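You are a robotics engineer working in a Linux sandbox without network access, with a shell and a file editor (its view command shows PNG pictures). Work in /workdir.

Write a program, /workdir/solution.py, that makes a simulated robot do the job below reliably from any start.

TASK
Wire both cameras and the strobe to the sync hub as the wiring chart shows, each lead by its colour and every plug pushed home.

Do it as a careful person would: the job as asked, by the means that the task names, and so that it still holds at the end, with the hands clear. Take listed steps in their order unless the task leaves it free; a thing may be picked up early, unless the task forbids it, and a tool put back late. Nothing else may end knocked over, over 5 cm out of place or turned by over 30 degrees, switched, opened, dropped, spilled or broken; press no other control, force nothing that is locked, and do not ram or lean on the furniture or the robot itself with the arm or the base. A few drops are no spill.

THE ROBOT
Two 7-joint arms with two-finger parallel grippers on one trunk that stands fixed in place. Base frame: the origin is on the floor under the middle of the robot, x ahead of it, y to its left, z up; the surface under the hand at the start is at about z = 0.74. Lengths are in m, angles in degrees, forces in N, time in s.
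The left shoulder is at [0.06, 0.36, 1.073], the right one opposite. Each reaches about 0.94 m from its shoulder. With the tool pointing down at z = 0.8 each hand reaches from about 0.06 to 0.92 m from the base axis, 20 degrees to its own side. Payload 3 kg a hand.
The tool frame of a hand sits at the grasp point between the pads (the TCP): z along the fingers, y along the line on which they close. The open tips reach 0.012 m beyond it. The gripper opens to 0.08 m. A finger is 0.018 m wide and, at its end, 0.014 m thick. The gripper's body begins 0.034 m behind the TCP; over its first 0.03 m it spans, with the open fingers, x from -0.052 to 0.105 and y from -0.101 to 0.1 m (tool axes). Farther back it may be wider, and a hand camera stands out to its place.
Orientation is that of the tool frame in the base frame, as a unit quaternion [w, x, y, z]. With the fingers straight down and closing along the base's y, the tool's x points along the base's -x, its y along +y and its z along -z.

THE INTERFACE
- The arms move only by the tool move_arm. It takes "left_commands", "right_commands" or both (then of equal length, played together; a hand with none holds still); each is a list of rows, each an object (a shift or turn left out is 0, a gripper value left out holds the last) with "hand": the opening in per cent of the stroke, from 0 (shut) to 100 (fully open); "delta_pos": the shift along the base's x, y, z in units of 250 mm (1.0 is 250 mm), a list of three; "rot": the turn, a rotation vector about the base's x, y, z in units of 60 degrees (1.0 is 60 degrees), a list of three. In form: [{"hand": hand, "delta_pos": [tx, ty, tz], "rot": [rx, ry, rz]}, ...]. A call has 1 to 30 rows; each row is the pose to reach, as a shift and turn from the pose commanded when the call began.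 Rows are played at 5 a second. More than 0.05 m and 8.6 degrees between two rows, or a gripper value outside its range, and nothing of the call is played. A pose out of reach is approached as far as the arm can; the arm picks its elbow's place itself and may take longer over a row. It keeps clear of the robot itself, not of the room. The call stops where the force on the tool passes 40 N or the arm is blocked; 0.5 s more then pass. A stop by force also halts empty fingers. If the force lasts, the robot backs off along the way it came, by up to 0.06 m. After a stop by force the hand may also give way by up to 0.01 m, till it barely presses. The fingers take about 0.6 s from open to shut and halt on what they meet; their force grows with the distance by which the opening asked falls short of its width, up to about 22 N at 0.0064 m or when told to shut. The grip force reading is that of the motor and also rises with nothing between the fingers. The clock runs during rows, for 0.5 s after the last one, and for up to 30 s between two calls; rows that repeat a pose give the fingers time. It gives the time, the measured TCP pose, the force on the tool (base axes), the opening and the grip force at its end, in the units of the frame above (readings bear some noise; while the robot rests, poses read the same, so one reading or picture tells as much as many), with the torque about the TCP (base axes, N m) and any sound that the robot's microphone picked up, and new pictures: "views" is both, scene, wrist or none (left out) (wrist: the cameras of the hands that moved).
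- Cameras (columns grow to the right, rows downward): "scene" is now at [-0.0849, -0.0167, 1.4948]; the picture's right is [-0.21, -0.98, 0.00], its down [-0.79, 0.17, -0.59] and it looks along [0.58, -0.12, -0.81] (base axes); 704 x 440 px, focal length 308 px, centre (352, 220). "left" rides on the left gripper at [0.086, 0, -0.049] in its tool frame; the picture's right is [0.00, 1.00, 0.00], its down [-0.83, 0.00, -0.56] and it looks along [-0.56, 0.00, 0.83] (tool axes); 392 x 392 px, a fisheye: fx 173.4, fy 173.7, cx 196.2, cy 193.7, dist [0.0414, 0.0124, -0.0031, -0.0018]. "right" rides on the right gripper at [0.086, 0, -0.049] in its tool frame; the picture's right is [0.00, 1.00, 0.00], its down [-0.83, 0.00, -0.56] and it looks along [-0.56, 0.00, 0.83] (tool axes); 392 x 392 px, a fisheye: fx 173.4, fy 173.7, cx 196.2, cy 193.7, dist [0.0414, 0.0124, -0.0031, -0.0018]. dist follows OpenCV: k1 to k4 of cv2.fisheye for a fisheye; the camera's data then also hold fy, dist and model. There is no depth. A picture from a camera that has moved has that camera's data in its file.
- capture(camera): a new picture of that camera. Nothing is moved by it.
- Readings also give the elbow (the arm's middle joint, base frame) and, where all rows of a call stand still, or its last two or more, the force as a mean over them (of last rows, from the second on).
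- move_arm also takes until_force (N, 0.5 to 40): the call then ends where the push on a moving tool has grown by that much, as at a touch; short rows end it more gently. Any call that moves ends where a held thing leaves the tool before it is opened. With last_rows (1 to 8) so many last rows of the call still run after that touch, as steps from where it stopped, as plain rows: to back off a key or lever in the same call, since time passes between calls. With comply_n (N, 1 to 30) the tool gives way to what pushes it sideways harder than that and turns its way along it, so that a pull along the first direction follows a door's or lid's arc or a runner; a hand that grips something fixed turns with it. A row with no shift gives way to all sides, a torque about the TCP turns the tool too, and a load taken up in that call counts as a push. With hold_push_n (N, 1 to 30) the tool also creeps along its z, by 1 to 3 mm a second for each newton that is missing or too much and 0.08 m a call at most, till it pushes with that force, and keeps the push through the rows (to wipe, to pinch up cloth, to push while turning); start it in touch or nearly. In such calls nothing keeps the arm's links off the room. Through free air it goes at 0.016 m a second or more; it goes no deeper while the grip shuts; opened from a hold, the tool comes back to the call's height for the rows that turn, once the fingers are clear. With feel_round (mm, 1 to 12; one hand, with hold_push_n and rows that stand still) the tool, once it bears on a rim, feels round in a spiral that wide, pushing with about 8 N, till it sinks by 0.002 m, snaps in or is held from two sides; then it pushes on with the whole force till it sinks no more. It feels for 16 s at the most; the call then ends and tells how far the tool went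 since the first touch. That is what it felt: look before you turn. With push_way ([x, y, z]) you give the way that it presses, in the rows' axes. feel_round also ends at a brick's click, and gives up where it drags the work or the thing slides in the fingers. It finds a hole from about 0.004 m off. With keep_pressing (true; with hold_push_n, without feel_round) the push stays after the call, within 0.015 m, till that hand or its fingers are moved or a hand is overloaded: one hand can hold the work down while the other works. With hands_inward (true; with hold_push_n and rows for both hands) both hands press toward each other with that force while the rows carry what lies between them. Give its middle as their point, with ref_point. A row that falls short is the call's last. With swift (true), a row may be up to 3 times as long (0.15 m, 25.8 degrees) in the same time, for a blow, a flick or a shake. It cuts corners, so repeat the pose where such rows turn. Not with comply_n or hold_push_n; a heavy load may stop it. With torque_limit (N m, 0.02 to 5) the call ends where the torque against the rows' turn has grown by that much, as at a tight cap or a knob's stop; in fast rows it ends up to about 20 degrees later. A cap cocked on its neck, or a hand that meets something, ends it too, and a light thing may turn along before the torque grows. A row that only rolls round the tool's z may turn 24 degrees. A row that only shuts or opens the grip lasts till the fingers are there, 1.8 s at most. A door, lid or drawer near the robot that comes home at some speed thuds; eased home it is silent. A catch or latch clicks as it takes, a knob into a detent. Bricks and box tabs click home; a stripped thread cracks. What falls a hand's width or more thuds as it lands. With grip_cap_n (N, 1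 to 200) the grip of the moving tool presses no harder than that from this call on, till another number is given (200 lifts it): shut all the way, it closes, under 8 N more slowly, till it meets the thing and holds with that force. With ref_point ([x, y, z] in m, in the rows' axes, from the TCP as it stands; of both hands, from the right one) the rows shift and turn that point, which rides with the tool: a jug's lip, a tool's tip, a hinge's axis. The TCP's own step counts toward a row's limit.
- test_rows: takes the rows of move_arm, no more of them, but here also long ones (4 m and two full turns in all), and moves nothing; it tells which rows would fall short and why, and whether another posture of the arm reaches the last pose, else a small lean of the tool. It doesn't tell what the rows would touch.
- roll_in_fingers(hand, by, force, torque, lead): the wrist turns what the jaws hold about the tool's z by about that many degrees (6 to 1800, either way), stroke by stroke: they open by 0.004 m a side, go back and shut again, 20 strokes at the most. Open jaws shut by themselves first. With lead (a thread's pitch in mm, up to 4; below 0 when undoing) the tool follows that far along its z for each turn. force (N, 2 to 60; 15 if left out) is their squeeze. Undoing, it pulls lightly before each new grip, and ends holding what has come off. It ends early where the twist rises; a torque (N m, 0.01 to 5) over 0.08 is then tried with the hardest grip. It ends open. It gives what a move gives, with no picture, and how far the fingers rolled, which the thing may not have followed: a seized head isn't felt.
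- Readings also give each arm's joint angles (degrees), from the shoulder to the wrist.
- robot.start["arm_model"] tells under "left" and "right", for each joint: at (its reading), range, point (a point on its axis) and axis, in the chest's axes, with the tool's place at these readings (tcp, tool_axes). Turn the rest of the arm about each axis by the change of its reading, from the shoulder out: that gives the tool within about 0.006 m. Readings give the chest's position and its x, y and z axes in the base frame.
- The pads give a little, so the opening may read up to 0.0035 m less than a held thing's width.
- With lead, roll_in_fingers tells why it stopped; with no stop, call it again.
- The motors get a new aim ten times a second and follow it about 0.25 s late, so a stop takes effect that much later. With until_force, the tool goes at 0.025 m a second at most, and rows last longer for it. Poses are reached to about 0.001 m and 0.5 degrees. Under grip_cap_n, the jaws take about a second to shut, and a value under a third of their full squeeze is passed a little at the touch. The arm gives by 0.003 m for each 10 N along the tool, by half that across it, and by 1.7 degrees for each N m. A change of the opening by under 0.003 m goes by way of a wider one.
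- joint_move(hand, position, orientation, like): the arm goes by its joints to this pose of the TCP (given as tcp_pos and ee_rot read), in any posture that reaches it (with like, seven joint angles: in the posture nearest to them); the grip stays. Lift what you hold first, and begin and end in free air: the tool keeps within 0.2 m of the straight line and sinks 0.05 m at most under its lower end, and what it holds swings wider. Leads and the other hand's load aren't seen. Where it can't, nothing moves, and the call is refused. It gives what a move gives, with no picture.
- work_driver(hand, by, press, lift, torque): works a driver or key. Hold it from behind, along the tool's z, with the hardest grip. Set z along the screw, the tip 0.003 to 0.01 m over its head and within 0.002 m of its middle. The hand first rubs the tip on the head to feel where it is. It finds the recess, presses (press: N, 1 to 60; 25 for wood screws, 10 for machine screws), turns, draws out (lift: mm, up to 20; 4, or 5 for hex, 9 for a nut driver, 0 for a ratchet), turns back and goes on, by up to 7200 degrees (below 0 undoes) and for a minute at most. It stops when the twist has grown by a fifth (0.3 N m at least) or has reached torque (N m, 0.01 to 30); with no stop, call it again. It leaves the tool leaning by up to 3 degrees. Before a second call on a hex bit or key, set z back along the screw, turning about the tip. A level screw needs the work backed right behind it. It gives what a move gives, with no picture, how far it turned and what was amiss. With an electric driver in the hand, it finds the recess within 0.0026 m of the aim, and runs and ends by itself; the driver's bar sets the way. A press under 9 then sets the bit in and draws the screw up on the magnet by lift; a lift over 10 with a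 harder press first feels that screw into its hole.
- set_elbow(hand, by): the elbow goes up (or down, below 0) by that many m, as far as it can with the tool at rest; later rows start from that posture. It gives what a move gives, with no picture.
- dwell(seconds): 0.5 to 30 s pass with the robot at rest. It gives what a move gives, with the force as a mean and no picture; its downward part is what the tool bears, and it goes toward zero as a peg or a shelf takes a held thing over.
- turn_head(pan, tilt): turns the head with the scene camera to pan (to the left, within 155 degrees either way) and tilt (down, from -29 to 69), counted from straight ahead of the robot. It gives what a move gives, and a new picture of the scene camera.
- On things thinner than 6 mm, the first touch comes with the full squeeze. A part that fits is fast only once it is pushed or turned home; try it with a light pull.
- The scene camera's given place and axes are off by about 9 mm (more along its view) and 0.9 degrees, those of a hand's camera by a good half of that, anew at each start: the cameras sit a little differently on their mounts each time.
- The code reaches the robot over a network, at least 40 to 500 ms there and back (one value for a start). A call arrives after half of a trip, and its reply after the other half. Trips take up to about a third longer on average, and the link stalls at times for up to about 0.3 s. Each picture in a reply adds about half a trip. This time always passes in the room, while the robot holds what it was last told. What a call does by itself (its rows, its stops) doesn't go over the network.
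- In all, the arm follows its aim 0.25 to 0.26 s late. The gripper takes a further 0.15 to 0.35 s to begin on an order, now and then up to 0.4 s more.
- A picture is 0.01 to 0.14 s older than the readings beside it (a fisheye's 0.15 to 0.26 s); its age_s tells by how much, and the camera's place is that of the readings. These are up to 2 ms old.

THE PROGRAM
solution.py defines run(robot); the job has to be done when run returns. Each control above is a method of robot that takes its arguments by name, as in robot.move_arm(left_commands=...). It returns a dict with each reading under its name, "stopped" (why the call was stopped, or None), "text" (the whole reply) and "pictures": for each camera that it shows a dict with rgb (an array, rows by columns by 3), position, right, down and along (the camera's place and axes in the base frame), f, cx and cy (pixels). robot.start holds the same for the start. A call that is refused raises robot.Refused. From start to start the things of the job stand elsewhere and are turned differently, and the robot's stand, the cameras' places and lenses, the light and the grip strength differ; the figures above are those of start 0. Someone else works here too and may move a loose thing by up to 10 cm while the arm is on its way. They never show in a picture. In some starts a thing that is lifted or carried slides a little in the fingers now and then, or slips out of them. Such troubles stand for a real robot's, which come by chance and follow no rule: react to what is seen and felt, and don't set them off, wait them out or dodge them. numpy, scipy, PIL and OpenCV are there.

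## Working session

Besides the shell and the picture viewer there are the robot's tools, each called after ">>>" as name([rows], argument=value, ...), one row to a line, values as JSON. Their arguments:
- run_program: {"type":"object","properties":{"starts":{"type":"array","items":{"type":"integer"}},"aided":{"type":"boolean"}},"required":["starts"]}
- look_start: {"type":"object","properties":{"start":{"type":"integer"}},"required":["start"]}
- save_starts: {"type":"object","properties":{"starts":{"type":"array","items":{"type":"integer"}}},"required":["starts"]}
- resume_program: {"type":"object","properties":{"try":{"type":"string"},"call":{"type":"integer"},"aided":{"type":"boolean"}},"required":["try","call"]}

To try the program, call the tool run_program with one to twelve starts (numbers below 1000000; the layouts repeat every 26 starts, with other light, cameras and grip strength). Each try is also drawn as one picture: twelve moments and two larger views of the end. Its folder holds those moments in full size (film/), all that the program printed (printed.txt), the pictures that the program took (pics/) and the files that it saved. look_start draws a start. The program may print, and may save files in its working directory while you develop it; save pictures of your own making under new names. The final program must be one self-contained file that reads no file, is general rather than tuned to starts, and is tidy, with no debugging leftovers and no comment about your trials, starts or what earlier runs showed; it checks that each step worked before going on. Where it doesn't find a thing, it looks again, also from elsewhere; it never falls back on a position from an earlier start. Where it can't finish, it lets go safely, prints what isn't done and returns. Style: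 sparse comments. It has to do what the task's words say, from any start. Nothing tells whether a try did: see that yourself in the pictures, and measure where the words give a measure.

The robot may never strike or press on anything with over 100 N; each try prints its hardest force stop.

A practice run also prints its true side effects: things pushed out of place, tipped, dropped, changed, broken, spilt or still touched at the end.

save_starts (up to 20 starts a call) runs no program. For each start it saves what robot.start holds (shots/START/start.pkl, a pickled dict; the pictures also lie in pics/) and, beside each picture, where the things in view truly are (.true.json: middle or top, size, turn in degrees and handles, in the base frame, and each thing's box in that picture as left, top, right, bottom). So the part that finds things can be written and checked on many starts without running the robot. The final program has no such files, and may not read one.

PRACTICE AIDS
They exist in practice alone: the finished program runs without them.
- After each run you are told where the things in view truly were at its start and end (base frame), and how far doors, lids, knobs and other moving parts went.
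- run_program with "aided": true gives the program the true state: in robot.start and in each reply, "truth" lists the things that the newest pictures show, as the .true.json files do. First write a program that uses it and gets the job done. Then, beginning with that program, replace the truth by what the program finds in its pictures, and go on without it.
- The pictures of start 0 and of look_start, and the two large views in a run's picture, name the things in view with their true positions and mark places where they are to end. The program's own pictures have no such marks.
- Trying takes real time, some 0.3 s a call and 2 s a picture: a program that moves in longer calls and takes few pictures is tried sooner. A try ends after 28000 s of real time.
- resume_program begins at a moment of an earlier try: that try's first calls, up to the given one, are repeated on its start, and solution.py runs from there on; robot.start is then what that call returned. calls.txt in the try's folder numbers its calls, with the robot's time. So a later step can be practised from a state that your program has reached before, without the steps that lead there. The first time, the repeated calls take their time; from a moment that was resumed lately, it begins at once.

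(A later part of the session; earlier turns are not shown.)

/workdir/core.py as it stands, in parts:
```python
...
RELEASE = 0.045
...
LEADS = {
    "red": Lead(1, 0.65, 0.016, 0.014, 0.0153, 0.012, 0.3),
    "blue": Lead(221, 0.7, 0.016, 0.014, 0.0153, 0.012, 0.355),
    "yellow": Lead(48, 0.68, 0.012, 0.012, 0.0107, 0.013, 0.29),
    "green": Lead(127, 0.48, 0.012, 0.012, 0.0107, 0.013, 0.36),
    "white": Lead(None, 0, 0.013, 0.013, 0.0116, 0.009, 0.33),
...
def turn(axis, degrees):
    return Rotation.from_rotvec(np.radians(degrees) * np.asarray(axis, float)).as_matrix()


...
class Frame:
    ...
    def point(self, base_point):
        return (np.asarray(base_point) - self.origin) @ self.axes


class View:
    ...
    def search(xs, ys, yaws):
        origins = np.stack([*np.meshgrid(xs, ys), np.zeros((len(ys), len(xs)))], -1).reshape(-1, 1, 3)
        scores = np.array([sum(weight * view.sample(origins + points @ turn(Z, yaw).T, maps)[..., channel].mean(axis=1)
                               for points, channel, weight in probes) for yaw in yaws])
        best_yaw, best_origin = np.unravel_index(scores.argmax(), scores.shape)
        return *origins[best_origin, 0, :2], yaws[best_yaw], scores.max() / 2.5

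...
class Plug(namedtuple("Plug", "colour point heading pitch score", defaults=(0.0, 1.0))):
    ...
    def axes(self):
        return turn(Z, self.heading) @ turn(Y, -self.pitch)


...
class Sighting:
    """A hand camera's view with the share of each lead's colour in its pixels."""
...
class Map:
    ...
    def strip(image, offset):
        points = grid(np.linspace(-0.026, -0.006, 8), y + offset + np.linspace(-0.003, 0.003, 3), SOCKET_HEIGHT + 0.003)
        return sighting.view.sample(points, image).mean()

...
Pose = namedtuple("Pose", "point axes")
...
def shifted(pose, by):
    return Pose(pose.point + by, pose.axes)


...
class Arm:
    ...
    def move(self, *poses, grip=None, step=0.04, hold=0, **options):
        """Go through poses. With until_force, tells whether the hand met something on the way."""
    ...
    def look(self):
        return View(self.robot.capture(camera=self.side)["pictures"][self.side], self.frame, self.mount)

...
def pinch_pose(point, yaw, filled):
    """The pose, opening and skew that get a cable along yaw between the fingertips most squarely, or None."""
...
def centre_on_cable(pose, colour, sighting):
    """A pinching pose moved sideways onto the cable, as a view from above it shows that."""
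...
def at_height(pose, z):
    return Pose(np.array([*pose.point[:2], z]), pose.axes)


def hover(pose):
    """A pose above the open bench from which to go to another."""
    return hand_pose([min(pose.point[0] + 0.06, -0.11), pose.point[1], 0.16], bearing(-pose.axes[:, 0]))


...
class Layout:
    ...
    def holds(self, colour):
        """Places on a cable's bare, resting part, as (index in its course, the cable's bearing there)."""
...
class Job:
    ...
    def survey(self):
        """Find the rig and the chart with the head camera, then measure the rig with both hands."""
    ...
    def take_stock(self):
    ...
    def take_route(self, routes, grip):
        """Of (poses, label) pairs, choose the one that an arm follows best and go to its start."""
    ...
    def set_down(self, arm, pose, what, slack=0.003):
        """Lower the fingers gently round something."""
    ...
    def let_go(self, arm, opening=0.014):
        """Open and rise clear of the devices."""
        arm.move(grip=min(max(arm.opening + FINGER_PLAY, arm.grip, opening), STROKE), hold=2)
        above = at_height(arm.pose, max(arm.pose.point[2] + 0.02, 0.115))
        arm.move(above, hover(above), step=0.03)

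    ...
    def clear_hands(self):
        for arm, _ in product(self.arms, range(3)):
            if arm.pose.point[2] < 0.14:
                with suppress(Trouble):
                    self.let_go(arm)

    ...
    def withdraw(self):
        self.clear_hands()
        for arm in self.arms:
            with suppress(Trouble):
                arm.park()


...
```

>>> run_program(starts=[130,135])

```text
start 130: the program ran to its end; ended at 1602 s after 691 calls; force stops 2, the hardest at 40 N; side effects: none; picture: runs/039_start130/film.png
truly, at the start (base frame, m): red lead middle [0.305, -0.132, 0.743]; red plug middle [0.294, 0.041, 0.747], turned 4.0 degrees; red plug middle [0.316, -0.305, 0.747], turned -176.0 degrees; green lead middle [0.434, -0.247, 0.744]; green plug middle [0.507, -0.057, 0.746], turned -22.0 degrees; green plug middle [0.382, -0.443, 0.746], turned 165.0 degrees; white lead middle [0.421, -0.067, 0.744]; white plug middle [0.371, 0.112, 0.746], turned 16.0 degrees; white plug middle [0.496, -0.236, 0.747], turned -147.0 degrees; blue lead middle [0.451, -0.217, 0.743]; blue plug middle [0.421, -0.02, 0.747], turned -9.0 degrees; blue plug middle [0.497, -0.415, 0.747], turned -174.0 degrees; yellow lead middle [0.441, 0.007, 0.744]; yellow plug middle [0.464, 0.179, 0.746], turned -6.0 degrees; yellow plug middle [0.387, -0.157, 0.746], turned 151.0 degrees; wiring chart middle [0.749, -0.148, 0.873], turned -90.0 degrees
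truly, at the end (base frame, m): red lead middle [0.444, 0.109, 0.766]; red plug middle [0.532, 0.185, 0.78], turned -90.0 degrees; red plug middle [0.533, 0.038, 0.78], turned -90.0 degrees; green lead middle [0.444, -0.263, 0.767]; green plug middle [0.533, -0.142, 0.78], turned 91.0 degrees; green plug middle [0.533, -0.389, 0.78], turned 90.0 degrees; white lead middle [0.446, -0.149, 0.761]; white plug middle [0.531, -0.052, 0.78], turned 90.0 degrees; white plug middle [0.531, -0.247, 0.78], turned 91.0 degrees; blue lead middle [0.45, -0.232, 0.765]; blue plug middle [0.532, -0.097, 0.781], turned -90.0 degrees; blue plug middle [0.533, -0.345, 0.78], turned -90.0 degrees; yellow lead middle [0.445, 0.065, 0.765]; yellow plug middle [0.533, 0.141, 0.78], turned -90.0 degrees; yellow plug middle [0.533, -0.007, 0.78], turned -90.0 degrees; motion logger middle [0.385, -0.57, 0.748], turned -10.0 degrees
A yellow plug is in its socket.
A yellow plug is in its socket.
A red plug is in its socket.
A red plug is in its socket.
A white plug is in its socket.
A white plug is in its socket.
Setback: the fingers do not hold just the blue cable.
A blue plug is in its socket.
Setback: the lead is caught.
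A blue plug is in its socket.
A green plug is in its socket.
A green plug is in its socket.
All five leads are wired.

start 135: the program ran to its end; ended at 1199 s after 477 calls; force stops 0; side effects: none; picture: runs/039_start135/film.png
truly, at the start (base frame, m): red lead middle [0.501, 0.088, 0.743]; red plug middle [0.533, 0.258, 0.747], turned -9.0 degrees; red plug middle [0.464, -0.081, 0.747], turned 172.0 degrees; green lead middle [0.487, -0.09, 0.744]; green plug middle [0.461, 0.112, 0.746], turned 11.0 degrees; green plug middle [0.496, -0.293, 0.746], turned -177.0 degrees; white lead middle [0.656, 0.057, 0.743]; white plug middle [0.65, 0.244, 0.746], turned 0.0 degrees; white plug middle [0.663, -0.13, 0.746], turned -178.0 degrees; blue lead middle [0.605, -0.173, 0.743]; blue plug middle [0.588, 0.03, 0.747], turned 5.0 degrees; blue plug middle [0.615, -0.376, 0.747], turned -179.0 degrees; yellow lead middle [0.556, 0.022, 0.75]; yellow plug middle [0.671, 0.142, 0.746], turned -26.0 degrees; yellow plug middle [0.397, -0.034, 0.746], turned 91.0 degrees; lens middle [0.565, 0.405, 0.759], turned 90.0 degrees
truly, at the end (base frame, m): red lead middle [0.594, 0.159, 0.767]; red plug middle [0.683, 0.235, 0.78], turned -90.0 degrees; red plug middle [0.683, 0.088, 0.78], turned -90.0 degrees; green lead middle [0.595, -0.217, 0.759]; green plug middle [0.683, -0.092, 0.78], turned -90.0 degrees; green plug middle [0.683, -0.339, 0.78], turned -90.0 degrees; white lead middle [0.598, -0.112, 0.763]; white plug middle [0.681, -0.002, 0.78], turned -90.0 degrees; white plug middle [0.681, -0.197, 0.78], turned -89.0 degrees; blue lead middle [0.594, -0.167, 0.764]; blue plug middle [0.682, -0.047, 0.78], turned -90.0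 degrees; blue plug middle [0.683, -0.295, 0.78], turned -90.0 degrees; yellow lead middle [0.595, 0.117, 0.767]; yellow plug middle [0.683, 0.191, 0.78], turned 86.0 degrees; yellow plug middle [0.683, 0.043, 0.78], turned 106.0 degrees; diffuser cap middle [0.485, 0.49, 0.746], turned 90.0 degrees
A yellow plug is in its socket.
A yellow plug is in its socket.
A green plug is in its socket.
A green plug is in its socket.
A red plug is in its socket.
A red plug is in its socket.
A white plug is in its socket.
A white plug is in its socket.
A blue plug is in its socket.
A blue plug is in its socket.
All five leads are wired.
```

```bash
cd /workdir && grep -v "as was asked\|it sank" runs/039_start130/log.txt | cut -c1-520 | head -30; echo; grep -c . runs/039_start130/log.txt; echo; python - <<'E'
import re,numpy as np
for s in (130,135):
    for l in open(f'runs/039_start{s}/log.txt'):
        F=np.array([float(x) for x in re.search(r'F \[(.*?)\]',l).group(1).split()])
        if np.linalg.norm(F)>20: print(s,l[:480].strip())
E
```

```text
t=606.9 advance><genexpr>>attempt>draw_out>pinch>move right {} from [-0.1336 -0.287   0.0125] to [-0.1336 -0.287   0.0125] at [-0.1339 -0.2869  0.0121] open 0.0135 0.0025 F [0.2 0.2 0.4] | stopped in row 1 (right hand): the force on the tool passed its limit at 40 N (the readings are from after the stop); the commanded pose is now the measured one
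t=1015.5 advance><genexpr>>attempt>draw_out>pinch>move left {} from [-0.1613 -0.1522  0.0124] to [-0.1613 -0.1522  0.0124] at [-0.1608 -0.1526  0.0124] open 0.0142 0.008 F [-0.3 -0.4 -0.1] | stopped in row 1 (left hand): the force on the tool passed its limit at 40 N (the readings are from after the stop); the commanded pose is now the measured one
t=1440.6 run>work>advance>attempt>press_again>press right {'hold_push_n': 15} from [-0.0229 -0.3382  0.0479] to [-0.0229 -0.3382  0.0479] at [-0.0227 -0.338   0.0479] open 0.0107 0.0107 F [-15.4   1.1   3.8] | None
t=1454.8 run>work>advance>attempt>press_again>press right {'hold_push_n': 15} from [-0.0231 -0.2944  0.0493] to [-0.0231 -0.2944  0.0493] at [-0.0226 -0.2941  0.0494] open 0.0153 0.0152 F [-14.4  -1.    3.3] | None
t=1472.8 run>work>advance>attempt>press_again>press left {'hold_push_n': 15} from [-0.0234 -0.1961  0.0478] to [-0.0234 -0.1961  0.0478] at [-0.0232 -0.1962  0.048 ] open 0.0114 0.0114 F [-13.7   5.3   4. ] | None
t=1490.8 run>work>advance>attempt>press_again>press left {'hold_push_n': 15} from [-0.0237 -0.0912  0.0474] to [-0.0237 -0.0912  0.0474] at [-0.0235 -0.0912  0.0471] open 0.0111 0.0111 F [-14.5   5.7   2.4] | None
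t=1504.8 run>work>advance>attempt>press_again>press left {'hold_push_n': 15} from [-0.0238 -0.046   0.0478] to [-0.0238 -0.046   0.0478] at [-0.0236 -0.0462  0.0478] open 0.0152 0.0152 F [-15.2   5.3   3.4] | None
t=1519.1 run>work>advance>attempt>press_again>press left {'hold_push_n': 15} from [-0.0239 -0.0012  0.0477] to [-0.0239 -0.0012  0.0477] at [-0.0226 -0.001   0.0476] open 0.0113 0.0113 F [-14.7   4.5   3.9] | None
t=1532.9 run>work>advance>attempt>press_again>press left {'hold_push_n': 15} from [-0.024   0.044   0.0482] to [-0.024   0.044   0.0482] at [-0.0239  0.0442  0.0475] open 0.0109 0.0109 F [-15.9   3.8   3.7] | None
t=1551.9 run>work>advance>attempt>press_again>press right {'hold_push_n': 15} from [-0.0241  0.0898  0.0492] to [-0.0241  0.0898  0.0492] at [-0.024   0.0898  0.0493] open 0.0151 0.0151 F [-17.1  -2.6   3.6] | None
t=1569.6 run>work>advance>attempt>press_again>press right {'hold_push_n': 15} from [-0.0235  0.1925  0.0495] to [-0.0235  0.1925  0.0495] at [-0.0232  0.1926  0.0492] open 0.0106 0.0106 F [-15.6  -6.2   3.3] | None
t=1583.6 run>work>advance>attempt>press_again>press right {'hold_push_n': 15} from [-0.0239  0.2361  0.0477] to [-0.0239  0.2361  0.0477] at [-0.0224  0.2363  0.0479] open 0.0153 0.0154 F [-15.5  -4.6   3.4] | None

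45
```

View /workdir/runs/039_start135/film.png

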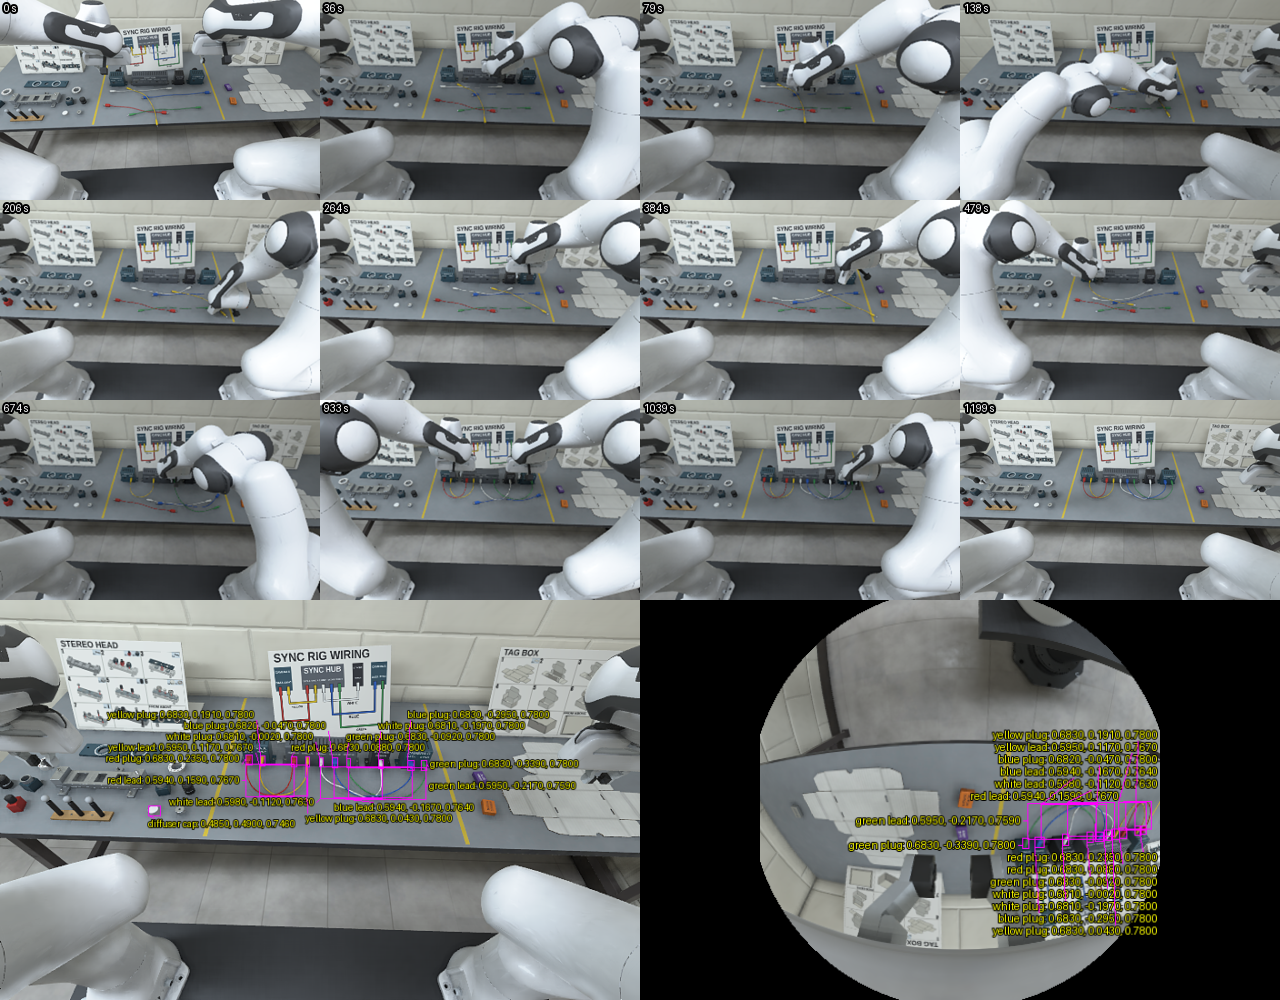

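```bash
cd /workdir && awk '($2>598&&$2<612)||($2>1006&&$2<1020)' runs/039_start130/calls.txt; cat > solution.py <<'E'
def run(robot):
    side = min(("left", "right"), key=lambda s: robot.start[s + "_tcp_pos"][2])
    print(side, robot.start[side + "_tcp_pos"], robot.start[side + "_opening"], robot.start["clock"])
    r = robot.move_arm(**{side + "_commands": [{"hand": 0}] * 4})
    print(r["stopped"], r[side + "_opening"], r[side + "_force"], r[side + "_finger_force"], r["clock"])
E
```

```text
249 599.0 s joint_move
250 600.4 s move_arm
251 600.4 s capture
252 601.9 s move_arm
253 605.7 s move_arm
254 606.9 s move_arm
429 1007.5 s joint_move
430 1008.8 s move_arm
431 1008.9 s capture
432 1010.4 s move_arm
433 1014.4 s move_arm
434 1015.5 s move_arm
435 1016.6 s move_arm
436 1018.6 s move_arm
```

>>> resume_program(try="039_start130", call=253)

```text
start 130: the program ran to its end; ended at 610 s after 1 calls; force stops 1, the hardest at 40 N; side effects: sync green lead is still touched; picture: runs/040_start130/film.png
truly, at the start (base frame, m): red lead middle [0.305, -0.132, 0.743]; red plug middle [0.294, 0.041, 0.747], turned 4.0 degrees; red plug middle [0.316, -0.305, 0.747], turned -176.0 degrees; green lead middle [0.434, -0.247, 0.744]; green plug middle [0.507, -0.057, 0.746], turned -22.0 degrees; green plug middle [0.382, -0.443, 0.746], turned 165.0 degrees; white lead middle [0.421, -0.067, 0.744]; white plug middle [0.371, 0.112, 0.746], turned 16.0 degrees; white plug middle [0.496, -0.236, 0.747], turned -147.0 degrees; blue lead middle [0.451, -0.217, 0.743]; blue plug middle [0.421, -0.02, 0.747], turned -9.0 degrees; blue plug middle [0.497, -0.415, 0.747], turned -174.0 degrees; yellow lead middle [0.441, 0.007, 0.744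]; yellow plug middle [0.464, 0.179, 0.746], turned -6.0 degrees; yellow plug middle [0.387, -0.157, 0.746], turned 151.0 degrees; wiring chart middle [0.749, -0.148, 0.873], turned -90.0 degrees
truly, at the end (base frame, m): red lead middle [0.444, 0.109, 0.767]; red plug middle [0.532, 0.185, 0.78], turned -90.0 degrees; red plug middle [0.532, 0.038, 0.78], turned -90.0 degrees; green lead middle [0.416, -0.202, 0.746]; green plug middle [0.387, -0.005, 0.746], turned -161.0 degrees; green plug middle [0.375, -0.397, 0.747], turned -32.0 degrees; white lead middle [0.445, -0.145, 0.762]; white plug middle [0.531, -0.052, 0.779], turned 87.0 degrees; white plug middle [0.531, -0.247, 0.78], turned 90.0 degrees; blue lead middle [0.41, -0.265, 0.744]; blue plug middle [0.425, -0.063, 0.747], turned -11.0 degrees; blue plug middle [0.406, -0.468, 0.747], turned 173.0 degrees; yellow lead middle [0.444, 0.065, 0.766]; yellow plug middle [0.533, 0.141, 0.78], turned -90.0 degrees; yellow plug middle [0.533, -0.007, 0.78], turned -90.0 degrees; motion logger middle [0.385, -0.57, 0.748], turned -10.0 degrees
right [0.4115, -0.3391, 0.7587] 0.014 608.2
None 0.0 [0.7, -0.3, 1.3] 26.1 609.8
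```

```bash
cd /workdir && cat > exp7.py <<'E'

def run(robot):
    rng=np.random.default_rng(int(robot.start['left_joint angles'][0]*10)%1000)
    job=Job(robot);job.survey();job.take_stock();L=job.layout
    res={m:[] for m in 'ABC'};n=0
    for colour in LEADS:
        H=[h for h in L.holds(colour) if -0.24<L.courses[colour][h[0]][0]<-0.08]
        if not H: continue
        for index,along in (H[len(H)//3],H[2*len(H)//3]):
            P=pinch_pose(L.courses[colour][index],along+rng.choice([0,0,15,-15]),L.filled) 
            if P is None: continue
            pose,opening,skew=P
            try:
                arm,poses,_=job.take_route([([hover(p),at_height(p,0.11),p],None) for p in (pose,Pose(pose.point,turn(Z,180)@pose.axes))],opening)
                arm.move(poses[1],hold=2)
                pose=centre_on_cable(poses[2],colour,Sighting(arm.look(),job.tapes))
                job.set_down(arm,pose,'x',slack=0.006)
                base=arm.pose
                for k in range(12):
                    m='ABC'[n%3];n+=1
                    arm.move(shifted(base,rng.uniform(-0.004,0.004)*base.axes[:,1]+rng.uniform(-0.0005,0.0005)*Z*0),step=0.002,until_force=5)
                    base=arm.pose._replace(point=np.array([*arm.pose.point[:2],base.point[2]]))
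                    if m=='A': arm.move(grip=0,hold=3);s=arm.reading['stopped']
                    if m=='B':
                        arm.move(grip=0,hold=3,grip_cap_n=6);s=arm.reading['stopped']
                        arm.move(grip=0,hold=1,grip_cap_n=200);s=s or arm.reading['stopped']
                    if m=='C':
                        s=None
                        for g in (0.006,0): arm.move(grip=g,hold=2);s=s or arm.reading['stopped']
                    res[m].append((bool(s),round(arm.opening*1000,1)))
                    if s: print(m,colour,s[:90],arm.opening,round(base.point[2],4))
                    arm.move(grip=opening,hold=1)
                job.let_go(arm,RELEASE)
            except Trouble as t:
                print('trouble',t);job.clear_hands()
    for m,r in res.items(): print(m,len(r),'stops',sum(a for a,_ in r),'held',sum(1<b<5 for _,b in r))
    job.withdraw()
E
cat src/*.py exp7.py > solution.py
```

```text
(no output)
```

>>> run_program(starts=[100,101,104,109,122,130], aided=true)

```text
start 100: the program ran to its end; ended at 454 s after 256 calls; force stops 2, the hardest at 40 N; side effects: none; picture: runs/041_start100/film.png
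truly, at the start (base frame, m): red lead middle [0.368, 0.211, 0.743]; red plug middle [0.406, 0.38, 0.747], turned -13.0 degrees; red plug middle [0.331, 0.041, 0.747], turned 167.0 degrees; green lead middle [0.397, -0.008, 0.743]; green plug middle [0.412, 0.194, 0.746], turned -13.0 degrees; green plug middle [0.419, -0.21, 0.746], turned -174.0 degrees; white lead middle [0.524, 0.058, 0.743]; white plug middle [0.565, 0.239, 0.746], turned -18.0 degrees; white plug middle [0.508, -0.127, 0.746], turned 177.0 degrees; blue lead middle [0.556, -0.036, 0.743]; blue plug middle [0.574, 0.167, 0.747], turned -2.0 degrees; blue plug middle [0.54, -0.238, 0.747], turned 176.0 degrees; yellow lead middle [0.535, 0.167, 0.745]; yellow plug middle [0.519, 0.338, 0.746], turned -5.0 degrees; yellow plug middle [0.585, 0.001, 0.746], turned -163.0 degrees; wiring chart middle [0.84, 0.068, 0.873], turned -83.0 degrees
truly, at the end (base frame, m): red lead middle [0.367, 0.21, 0.743]; red plug middle [0.398, 0.381, 0.747], turned -9.0 degrees; red plug middle [0.332, 0.04, 0.747], turned 165.0 degrees; green lead middle [0.406, -0.012, 0.743]; green plug middle [0.408, 0.192, 0.746], turned -1.0 degrees; green plug middle [0.411, -0.215, 0.746], turned -172.0 degrees; white lead middle [0.523, 0.048, 0.743]; white plug middle [0.564, 0.224, 0.747], turned -1.0 degrees; white plug middle [0.421, -0.104, 0.747], turned 139.0 degrees; blue lead middle [0.556, -0.036, 0.743]; blue plug middle [0.574, 0.167, 0.747], turned -2.0 degrees; blue plug middle [0.54, -0.238, 0.747], turned 176.0 degrees; yellow lead middle [0.536, 0.167, 0.744]; yellow plug middle [0.518, 0.339, 0.746], turned -3.0 degrees; yellow plug middle [0.584, 0.0, 0.746], turned -161.0 degrees; knurled nut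 middle [0.385, 0.51, 0.748], turned 90.0 degrees
truly, parts that move: tag box left front ear turns from 90 (shut) to 0 (open) degrees: -0 at the start, -0 to -0 on the way, -0 at the end
trouble the green cable is not where it seemed to be
trouble something is in the way at x
B white stopped in row 1 (left hand): the force on the tool passed its limit at 40 N (the readings 0.003 0.0127
A 16 stops 0 held 16
B 16 stops 1 held 16
C 16 stops 0 held 16

start 101: the program ran to its end; ended at 688 s after 404 calls; force stops 4, the hardest at 40 N; side effects: none; picture: runs/041_start101/film.png
truly, at the start (base frame, m): red lead middle [0.39, 0.11, 0.743]; red plug middle [0.405, 0.283, 0.747], turned -5.0 degrees; red plug middle [0.375, -0.063, 0.747], turned 175.0 degrees; green lead middle [0.407, -0.085, 0.743]; green plug middle [0.432, 0.118, 0.746], turned -7.0 degrees; green plug middle [0.383, -0.287, 0.746], turned 173.0 degrees; white lead middle [0.474, -0.036, 0.743]; white plug middle [0.474, 0.151, 0.746], turned 0.0 degrees; white plug middle [0.471, -0.222, 0.746], turned 180.0 degrees; blue lead middle [0.521, -0.131, 0.743]; blue plug middle [0.51, 0.073, 0.747], turned 3.0 degrees; blue plug middle [0.531, -0.334, 0.747], turned -177.0 degrees; yellow lead middle [0.561, 0.05, 0.743]; yellow plug middle [0.538, 0.222, 0.746], turned 8.0 degrees; yellow plug middle [0.586, -0.123, 0.746], turned -172.0 degrees; lens middle [0.515, 0.455, 0.759], turned 90.0 degrees
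truly, at the end (base frame, m): red lead middle [0.39, 0.11, 0.743]; red plug middle [0.405, 0.283, 0.747], turned -5.0 degrees; red plug middle [0.375, -0.063, 0.747], turned 175.0 degrees; green lead middle [0.409, -0.083, 0.743]; green plug middle [0.426, 0.12, 0.746], turned -11.0 degrees; green plug middle [0.383, -0.285, 0.746], turned 164.0 degrees; white lead middle [0.458, -0.039, 0.743]; white plug middle [0.47, 0.146, 0.747], turned -16.0 degrees; white plug middle [0.482, -0.223, 0.747], turned -172.0 degrees; blue lead middle [0.515, -0.131, 0.743]; blue plug middle [0.509, 0.073, 0.747], turned -1.0 degrees; blue plug middle [0.531, -0.333, 0.747], turned -176.0 degrees; yellow lead middle [0.554, 0.049, 0.743]; yellow plug middle [0.604, 0.216, 0.746], turned -15.0 degrees; yellow plug middle [0.524, -0.12, 0.746], turned 179.0 degrees; diffuser cap middle [0.435, 0.54, 0.746], turned 90.0 degrees
trouble the yellow cable is not where it seemed to be
A 28 stops 0 held 28
B 28 stops 0 held 28
C 28 stops 0 held 28

start 104: the program ran to its end; ended at 749 s after 467 calls; force stops 0; side effects: none; picture: runs/041_start104/film.png
truly, at the start (base frame, m): red lead middle [0.305, -0.132, 0.743]; red plug middle [0.294, 0.041, 0.747], turned 4.0 degrees; red plug middle [0.316, -0.305, 0.747], turned -176.0 degrees; green lead middle [0.434, -0.247, 0.744]; green plug middle [0.507, -0.057, 0.746], turned -22.0 degrees; green plug middle [0.382, -0.443, 0.746], turned 165.0 degrees; white lead middle [0.421, -0.067, 0.744]; white plug middle [0.371, 0.112, 0.746], turned 16.0 degrees; white plug middle [0.496, -0.236, 0.747], turned -147.0 degrees; blue lead middle [0.451, -0.217, 0.743]; blue plug middle [0.421, -0.02, 0.747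], turned -9.0 degrees; blue plug middle [0.497, -0.415, 0.747], turned -174.0 degrees; yellow lead middle [0.441, 0.007, 0.744]; yellow plug middle [0.464, 0.179, 0.746], turned -6.0 degrees; yellow plug middle [0.387, -0.157, 0.746], turned 151.0 degrees; wiring chart middle [0.749, -0.148, 0.873], turned -90.0 degrees
truly, at the end (base frame, m): red lead middle [0.302, -0.134, 0.743]; red plug middle [0.297, 0.039, 0.747], turned 6.0 degrees; red plug middle [0.323, -0.304, 0.747], turned -164.0 degrees; green lead middle [0.441, -0.244, 0.744]; green plug middle [0.506, -0.05, 0.746], turned -21.0 degrees; green plug middle [0.388, -0.441, 0.746], turned 165.0 degrees; white lead middle [0.413, -0.07, 0.744]; white plug middle [0.348, 0.104, 0.747], turned -166.0 degrees; white plug middle [0.483, -0.242, 0.747], turned 20.0 degrees; blue lead middle [0.437, -0.21, 0.743]; blue plug middle [0.393, -0.014, 0.747], turned 27.0 degrees; blue plug middle [0.484, -0.407, 0.747], turned -160.0 degrees; yellow lead middle [0.475, 0.028, 0.744]; yellow plug middle [0.534, 0.191, 0.746], turned -17.0 degrees; yellow plug middle [0.42, -0.134, 0.747], turned 168.0 degrees; motion logger middle [0.385, -0.57, 0.748], turned -10.0 degrees
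trouble something is in the way at x
trouble something is in the way at x
A 32 stops 0 held 24
B 32 stops 0 held 24
C 32 stops 0 held 24

start 109: the program ran to its end; ended at 619 s after 403 calls; force stops 10, the hardest at 40 N; side effects: none; picture: runs/041_start109/film.png
truly, at the start (base frame, m): red lead middle [0.501, 0.088, 0.743]; red plug middle [0.533, 0.258, 0.747], turned -9.0 degrees; red plug middle [0.464, -0.081, 0.747], turned 172.0 degrees; green lead middle [0.487, -0.089, 0.744]; green plug middle [0.461, 0.112, 0.746], turned 11.0 degrees; green plug middle [0.496, -0.293, 0.746], turned -177.0 degrees; white lead middle [0.656, 0.057, 0.743]; white plug middle [0.65, 0.244, 0.746], turned 0.0 degrees; white plug middle [0.663, -0.13, 0.746], turned -178.0 degrees; blue lead middle [0.605, -0.173, 0.743]; blue plug middle [0.588, 0.03, 0.747], turned 5.0 degrees; blue plug middle [0.615, -0.376, 0.747], turned -179.0 degrees; yellow lead middle [0.556, 0.022, 0.75]; yellow plug middle [0.671, 0.142, 0.746], turned -26.0 degrees; yellow plug middle [0.397, -0.033, 0.746], turned 91.0 degrees; lens middle [0.565, 0.405, 0.759], turned 90.0 degrees
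truly, at the end (base frame, m): red lead middle [0.506, 0.088, 0.743]; red plug middle [0.534, 0.258, 0.747], turned -6.0 degrees; red plug middle [0.45, -0.076, 0.747], turned 152.0 degrees; green lead middle [0.486, -0.078, 0.744]; green plug middle [0.46, 0.124, 0.746], turned 12.0 degrees; green plug middle [0.508, -0.281, 0.746], turned -171.0 degrees; white lead middle [0.654, 0.056, 0.743]; white plug middle [0.651, 0.243, 0.747], turned -2.0 degrees; white plug middle [0.664, -0.13, 0.747], turned -178.0 degrees; blue lead middle [0.613, -0.195, 0.743]; blue plug middle [0.602, 0.003, 0.747], turned 16.0 degrees; blue plug middle [0.57, -0.391, 0.747], turned 167.0 degrees; yellow lead middle [0.543, 0.023, 0.746]; yellow plug middle [0.67, 0.135, 0.746], turned -35.0 degrees; yellow plug middle [0.386, -0.049, 0.744], turned 110.0 degrees; diffuser cap middle [0.485, 0.49, 0.746], turned 90.0 degrees
A blue stopped in row 1 (right hand): the force on the tool passed its limit at 40 N (the reading 0.0025 0.0121
B blue stopped in row 1 (right hand): the force on the tool passed its limit at 40 N (the reading 0.0026 0.0121
trouble the blue cable is not where it seemed to be
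B yellow stopped in row 1 (right hand): the force on the tool passed its limit at 40 N (the reading 0.0026 0.0122
B yellow stopped in row 2 (right hand): the force on the tool passed its limit at 40 N (the reading 0.0025 0.0122
A green stopped in row 1 (left hand): the force on the tool passed its limit at 40 N (the readings 0.0025 0.0123
C green stopped in row 1 (left hand): the force on the tool passed its limit at 40 N (the readings 0.0027 0.0123
A 28 stops 2 held 24
B 28 stops 3 held 24
C 28 stops 1 held 24

start 122: the program ran to its end; ended at 578 s after 358 calls; force stops 4, the hardest at 40 N; side effects: none; picture: runs/041_start122/film.png
truly, at the start (base frame, m): red lead middle [0.366, 0.194, 0.743]; red plug middle [0.377, 0.367, 0.747], turned -3.0 degrees; red plug middle [0.349, 0.022, 0.747], turned 171.0 degrees; green lead middle [0.357, -0.007, 0.743]; green plug middle [0.39, 0.194, 0.746], turned -9.0 degrees; green plug middle [0.324, -0.208, 0.746], turned 171.0 degrees; white lead middle [0.446, 0.043, 0.744]; white plug middle [0.456, 0.23, 0.746], turned -1.0 degrees; white plug middle [0.445, -0.143, 0.746], turned -180.0 degrees; blue lead middle [0.465, 0.099, 0.743]; blue plug middle [0.435, 0.3, 0.747], turned 1.0 degrees; blue plug middle [0.5, -0.101, 0.747], turned -171.0 degrees; yellow lead middle [0.557, 0.23, 0.743]; yellow plug middle [0.568, 0.404, 0.746], turned -3.0 degrees; yellow plug middle [0.548, 0.057, 0.746], turned 177.0 degrees; lens middle [0.465, 0.505, 0.759], turned 90.0 degrees
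truly, at the end (base frame, m): red lead middle [0.344, 0.197, 0.743]; red plug middle [0.377, 0.366, 0.747], turned -11.0 degrees; red plug middle [0.343, 0.026, 0.747], turned -170.0 degrees; green lead middle [0.364, -0.008, 0.743]; green plug middle [0.374, 0.195, 0.746], turned -2.0 degrees; green plug middle [0.327, -0.208, 0.746], turned 164.0 degrees; white lead middle [0.445, 0.027, 0.743]; white plug middle [0.457, 0.213, 0.747], turned 2.0 degrees; white plug middle [0.423, -0.158, 0.747], turned 177.0 degrees; blue lead middle [0.473, 0.098, 0.743]; blue plug middle [0.427, 0.296, 0.747], turned 9.0 degrees; blue plug middle [0.502, -0.103, 0.747], turned -180.0 degrees; yellow lead middle [0.557, 0.23, 0.743]; yellow plug middle [0.568, 0.404, 0.746], turned -3.0 degrees; yellow plug middle [0.548, 0.057, 0.746], turned 177.0 degrees; knurled nut middle [0.385, 0.51, 0.748], turned 90.0 degrees
truly, parts that move: tag box left front ear turns from 90 (shut) to 0 (open) degrees: -0 at the start, -0 to -0 on the way, -0 at the end
trouble the red cable is not where it seemed to be
A blue stopped in row 1 (right hand): the force on the tool passed its limit at 40 N (the reading 0.0069 0.0123
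trouble something is in the way at x
B green stopped in row 3 (right hand): the force on the tool passed its limit at 40 N (the reading 0.0024 0.0124
A 24 stops 1 held 11
B 24 stops 1 held 12
C 24 stops 0 held 12

start 130: the program ran to its end; ended at 757 s after 492 calls; force stops 6, the hardest at 40 N; side effects: none; picture: runs/041_start130/film.png
truly, at the start (base frame, m): red lead middle [0.305, -0.132, 0.743]; red plug middle [0.294, 0.041, 0.747], turned 4.0 degrees; red plug middle [0.316, -0.305, 0.747], turned -176.0 degrees; green lead middle [0.434, -0.247, 0.744]; green plug middle [0.507, -0.057, 0.746], turned -22.0 degrees; green plug middle [0.382, -0.443, 0.746], turned 165.0 degrees; white lead middle [0.421, -0.067, 0.744]; white plug middle [0.371, 0.112, 0.746], turned 16.0 degrees; white plug middle [0.496, -0.236, 0.747], turned -147.0 degrees; blue lead middle [0.451, -0.217, 0.743]; blue plug middle [0.421, -0.02, 0.747], turned -9.0 degrees; blue plug middle [0.497, -0.415, 0.747], turned -174.0 degrees; yellow lead middle [0.441, 0.007, 0.744]; yellow plug middle [0.464, 0.179, 0.746], turned -6.0 degrees; yellow plug middle [0.387, -0.157, 0.746], turned 151.0 degrees; wiring chart middle [0.749, -0.148, 0.873], turned -90.0 degrees
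truly, at the end (base frame, m): red lead middle [0.293, -0.134, 0.743]; red plug middle [0.293, 0.039, 0.747], turned -7.0 degrees; red plug middle [0.326, -0.303, 0.747], turned -163.0 degrees; green lead middle [0.44, -0.26, 0.744]; green plug middle [0.49, -0.062, 0.746], turned -17.0 degrees; green plug middle [0.381, -0.454, 0.746], turned 156.0 degrees; white lead middle [0.424, -0.066, 0.745]; white plug middle [0.348, 0.105, 0.747], turned -155.0 degrees; white plug middle [0.482, -0.243, 0.747], turned 13.0 degrees; blue lead middle [0.453, -0.222, 0.743]; blue plug middle [0.425, -0.021, 0.747], turned -4.0 degrees; blue plug middle [0.497, -0.421, 0.747], turned -170.0 degrees; yellow lead middle [0.433, -0.014, 0.745]; yellow plug middle [0.473, 0.155, 0.746], turned 165.0 degrees; yellow plug middle [0.382, -0.18, 0.746], turned -21.0 degrees; motion logger middle [0.385, -0.57, 0.748], turned -10.0 degrees
C red stopped in row 1 (left hand): the force on the tool passed its limit at 40 N (the readings 0.0037 0.0122
trouble something is in the way at x
A green stopped in row 4 (right hand): the force on the tool passed its limit at 40 N (the reading 0.0026 0.0122
trouble the white cable is not where it seemed to be
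A 32 stops 1 held 20
B 32 stops 0 held 20
C 32 stops 1 held 20
```

```bash
cd /workdir && cat > exp8.py <<'E'

def run(robot):
    rng=np.random.default_rng(int(robot.start['left_joint angles'][0]*10)%1000)
    job=Job(robot);job.survey();job.take_stock();L=job.layout
    Hs=(0,0.0006,0.0012)
    res={m:[] for m in Hs};n=0
    for colour in LEADS:
        H=[h for h in L.holds(colour) if -0.24<L.courses[colour][h[0]][0]<-0.08]
        if not H: continue
        for index,along in (H[len(H)//3],H[2*len(H)//3]):
            P=pinch_pose(L.courses[colour][index],along+rng.choice([0,0,15,-15]),L.filled) 
            if P is None: continue
            pose,opening,skew=P
            try:
                arm,poses,_=job.take_route([([hover(p),at_height(p,0.11),p],None) for p in (pose,Pose(pose.point,turn(Z,180)@pose.axes))],opening)
                arm.move(poses[1],hold=2)
                pose=centre_on_cable(poses[2],colour,Sighting(arm.look(),job.tapes))
                job.set_down(arm,pose,'x',slack=0.002)
                for k in range(12):
                    m=Hs[(n+n//12)%3];n+=1
                    p=shifted(pose,rng.uniform(-0.002,0.002)*pose.axes[:,1]+m*Z)
                    arm.move(shifted(p,0.001*Z),p,step=0.002,hold=2);z=arm.pose.point[2]
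                    arm.move(grip=0,hold=3);s=arm.reading['stopped'];o=arm.opening
                    if s: print(m,colour,'close',o,round(z,4))
                    o2=None
                    if k>=9:
                        arm.move(shifted(p,0.04*Z),hold=3,step=0.02);o2=arm.opening
                        arm.move(shifted(p,0.004*Z),step=0.02);arm.move(shifted(p,0.001*Z),step=0.002,until_force=3)
                    arm.move(grip=opening,hold=1);s2=arm.reading['stopped']
                    if s2: print(m,colour,'open',round(z,4))
                    res[m].append((bool(s),bool(s2),o,o2,z))
                job.let_go(arm,RELEASE)
            except Trouble as t:
                print('trouble',str(t)[:70]);job.clear_hands()
    for m,r in res.items():
        lifts=[x for x in r if x[3] is not None and 0.001<x[2]<0.005]
        print(m,len(r),'z',round(np.mean([x[4] for x in r]),4),'stops',sum(x[0] for x in r),sum(x[1] for x in r),'held',sum(0.001<x[2]<0.005 for x in r),'mean open',round(np.median([x[2] for x in r]),4),'lifts',len(lifts),'kept',sum(x[3]>0.001 for x in lifts))
    job.withdraw()
E
cat src/*.py exp8.py > solution.py
```

```text
(no output)
```

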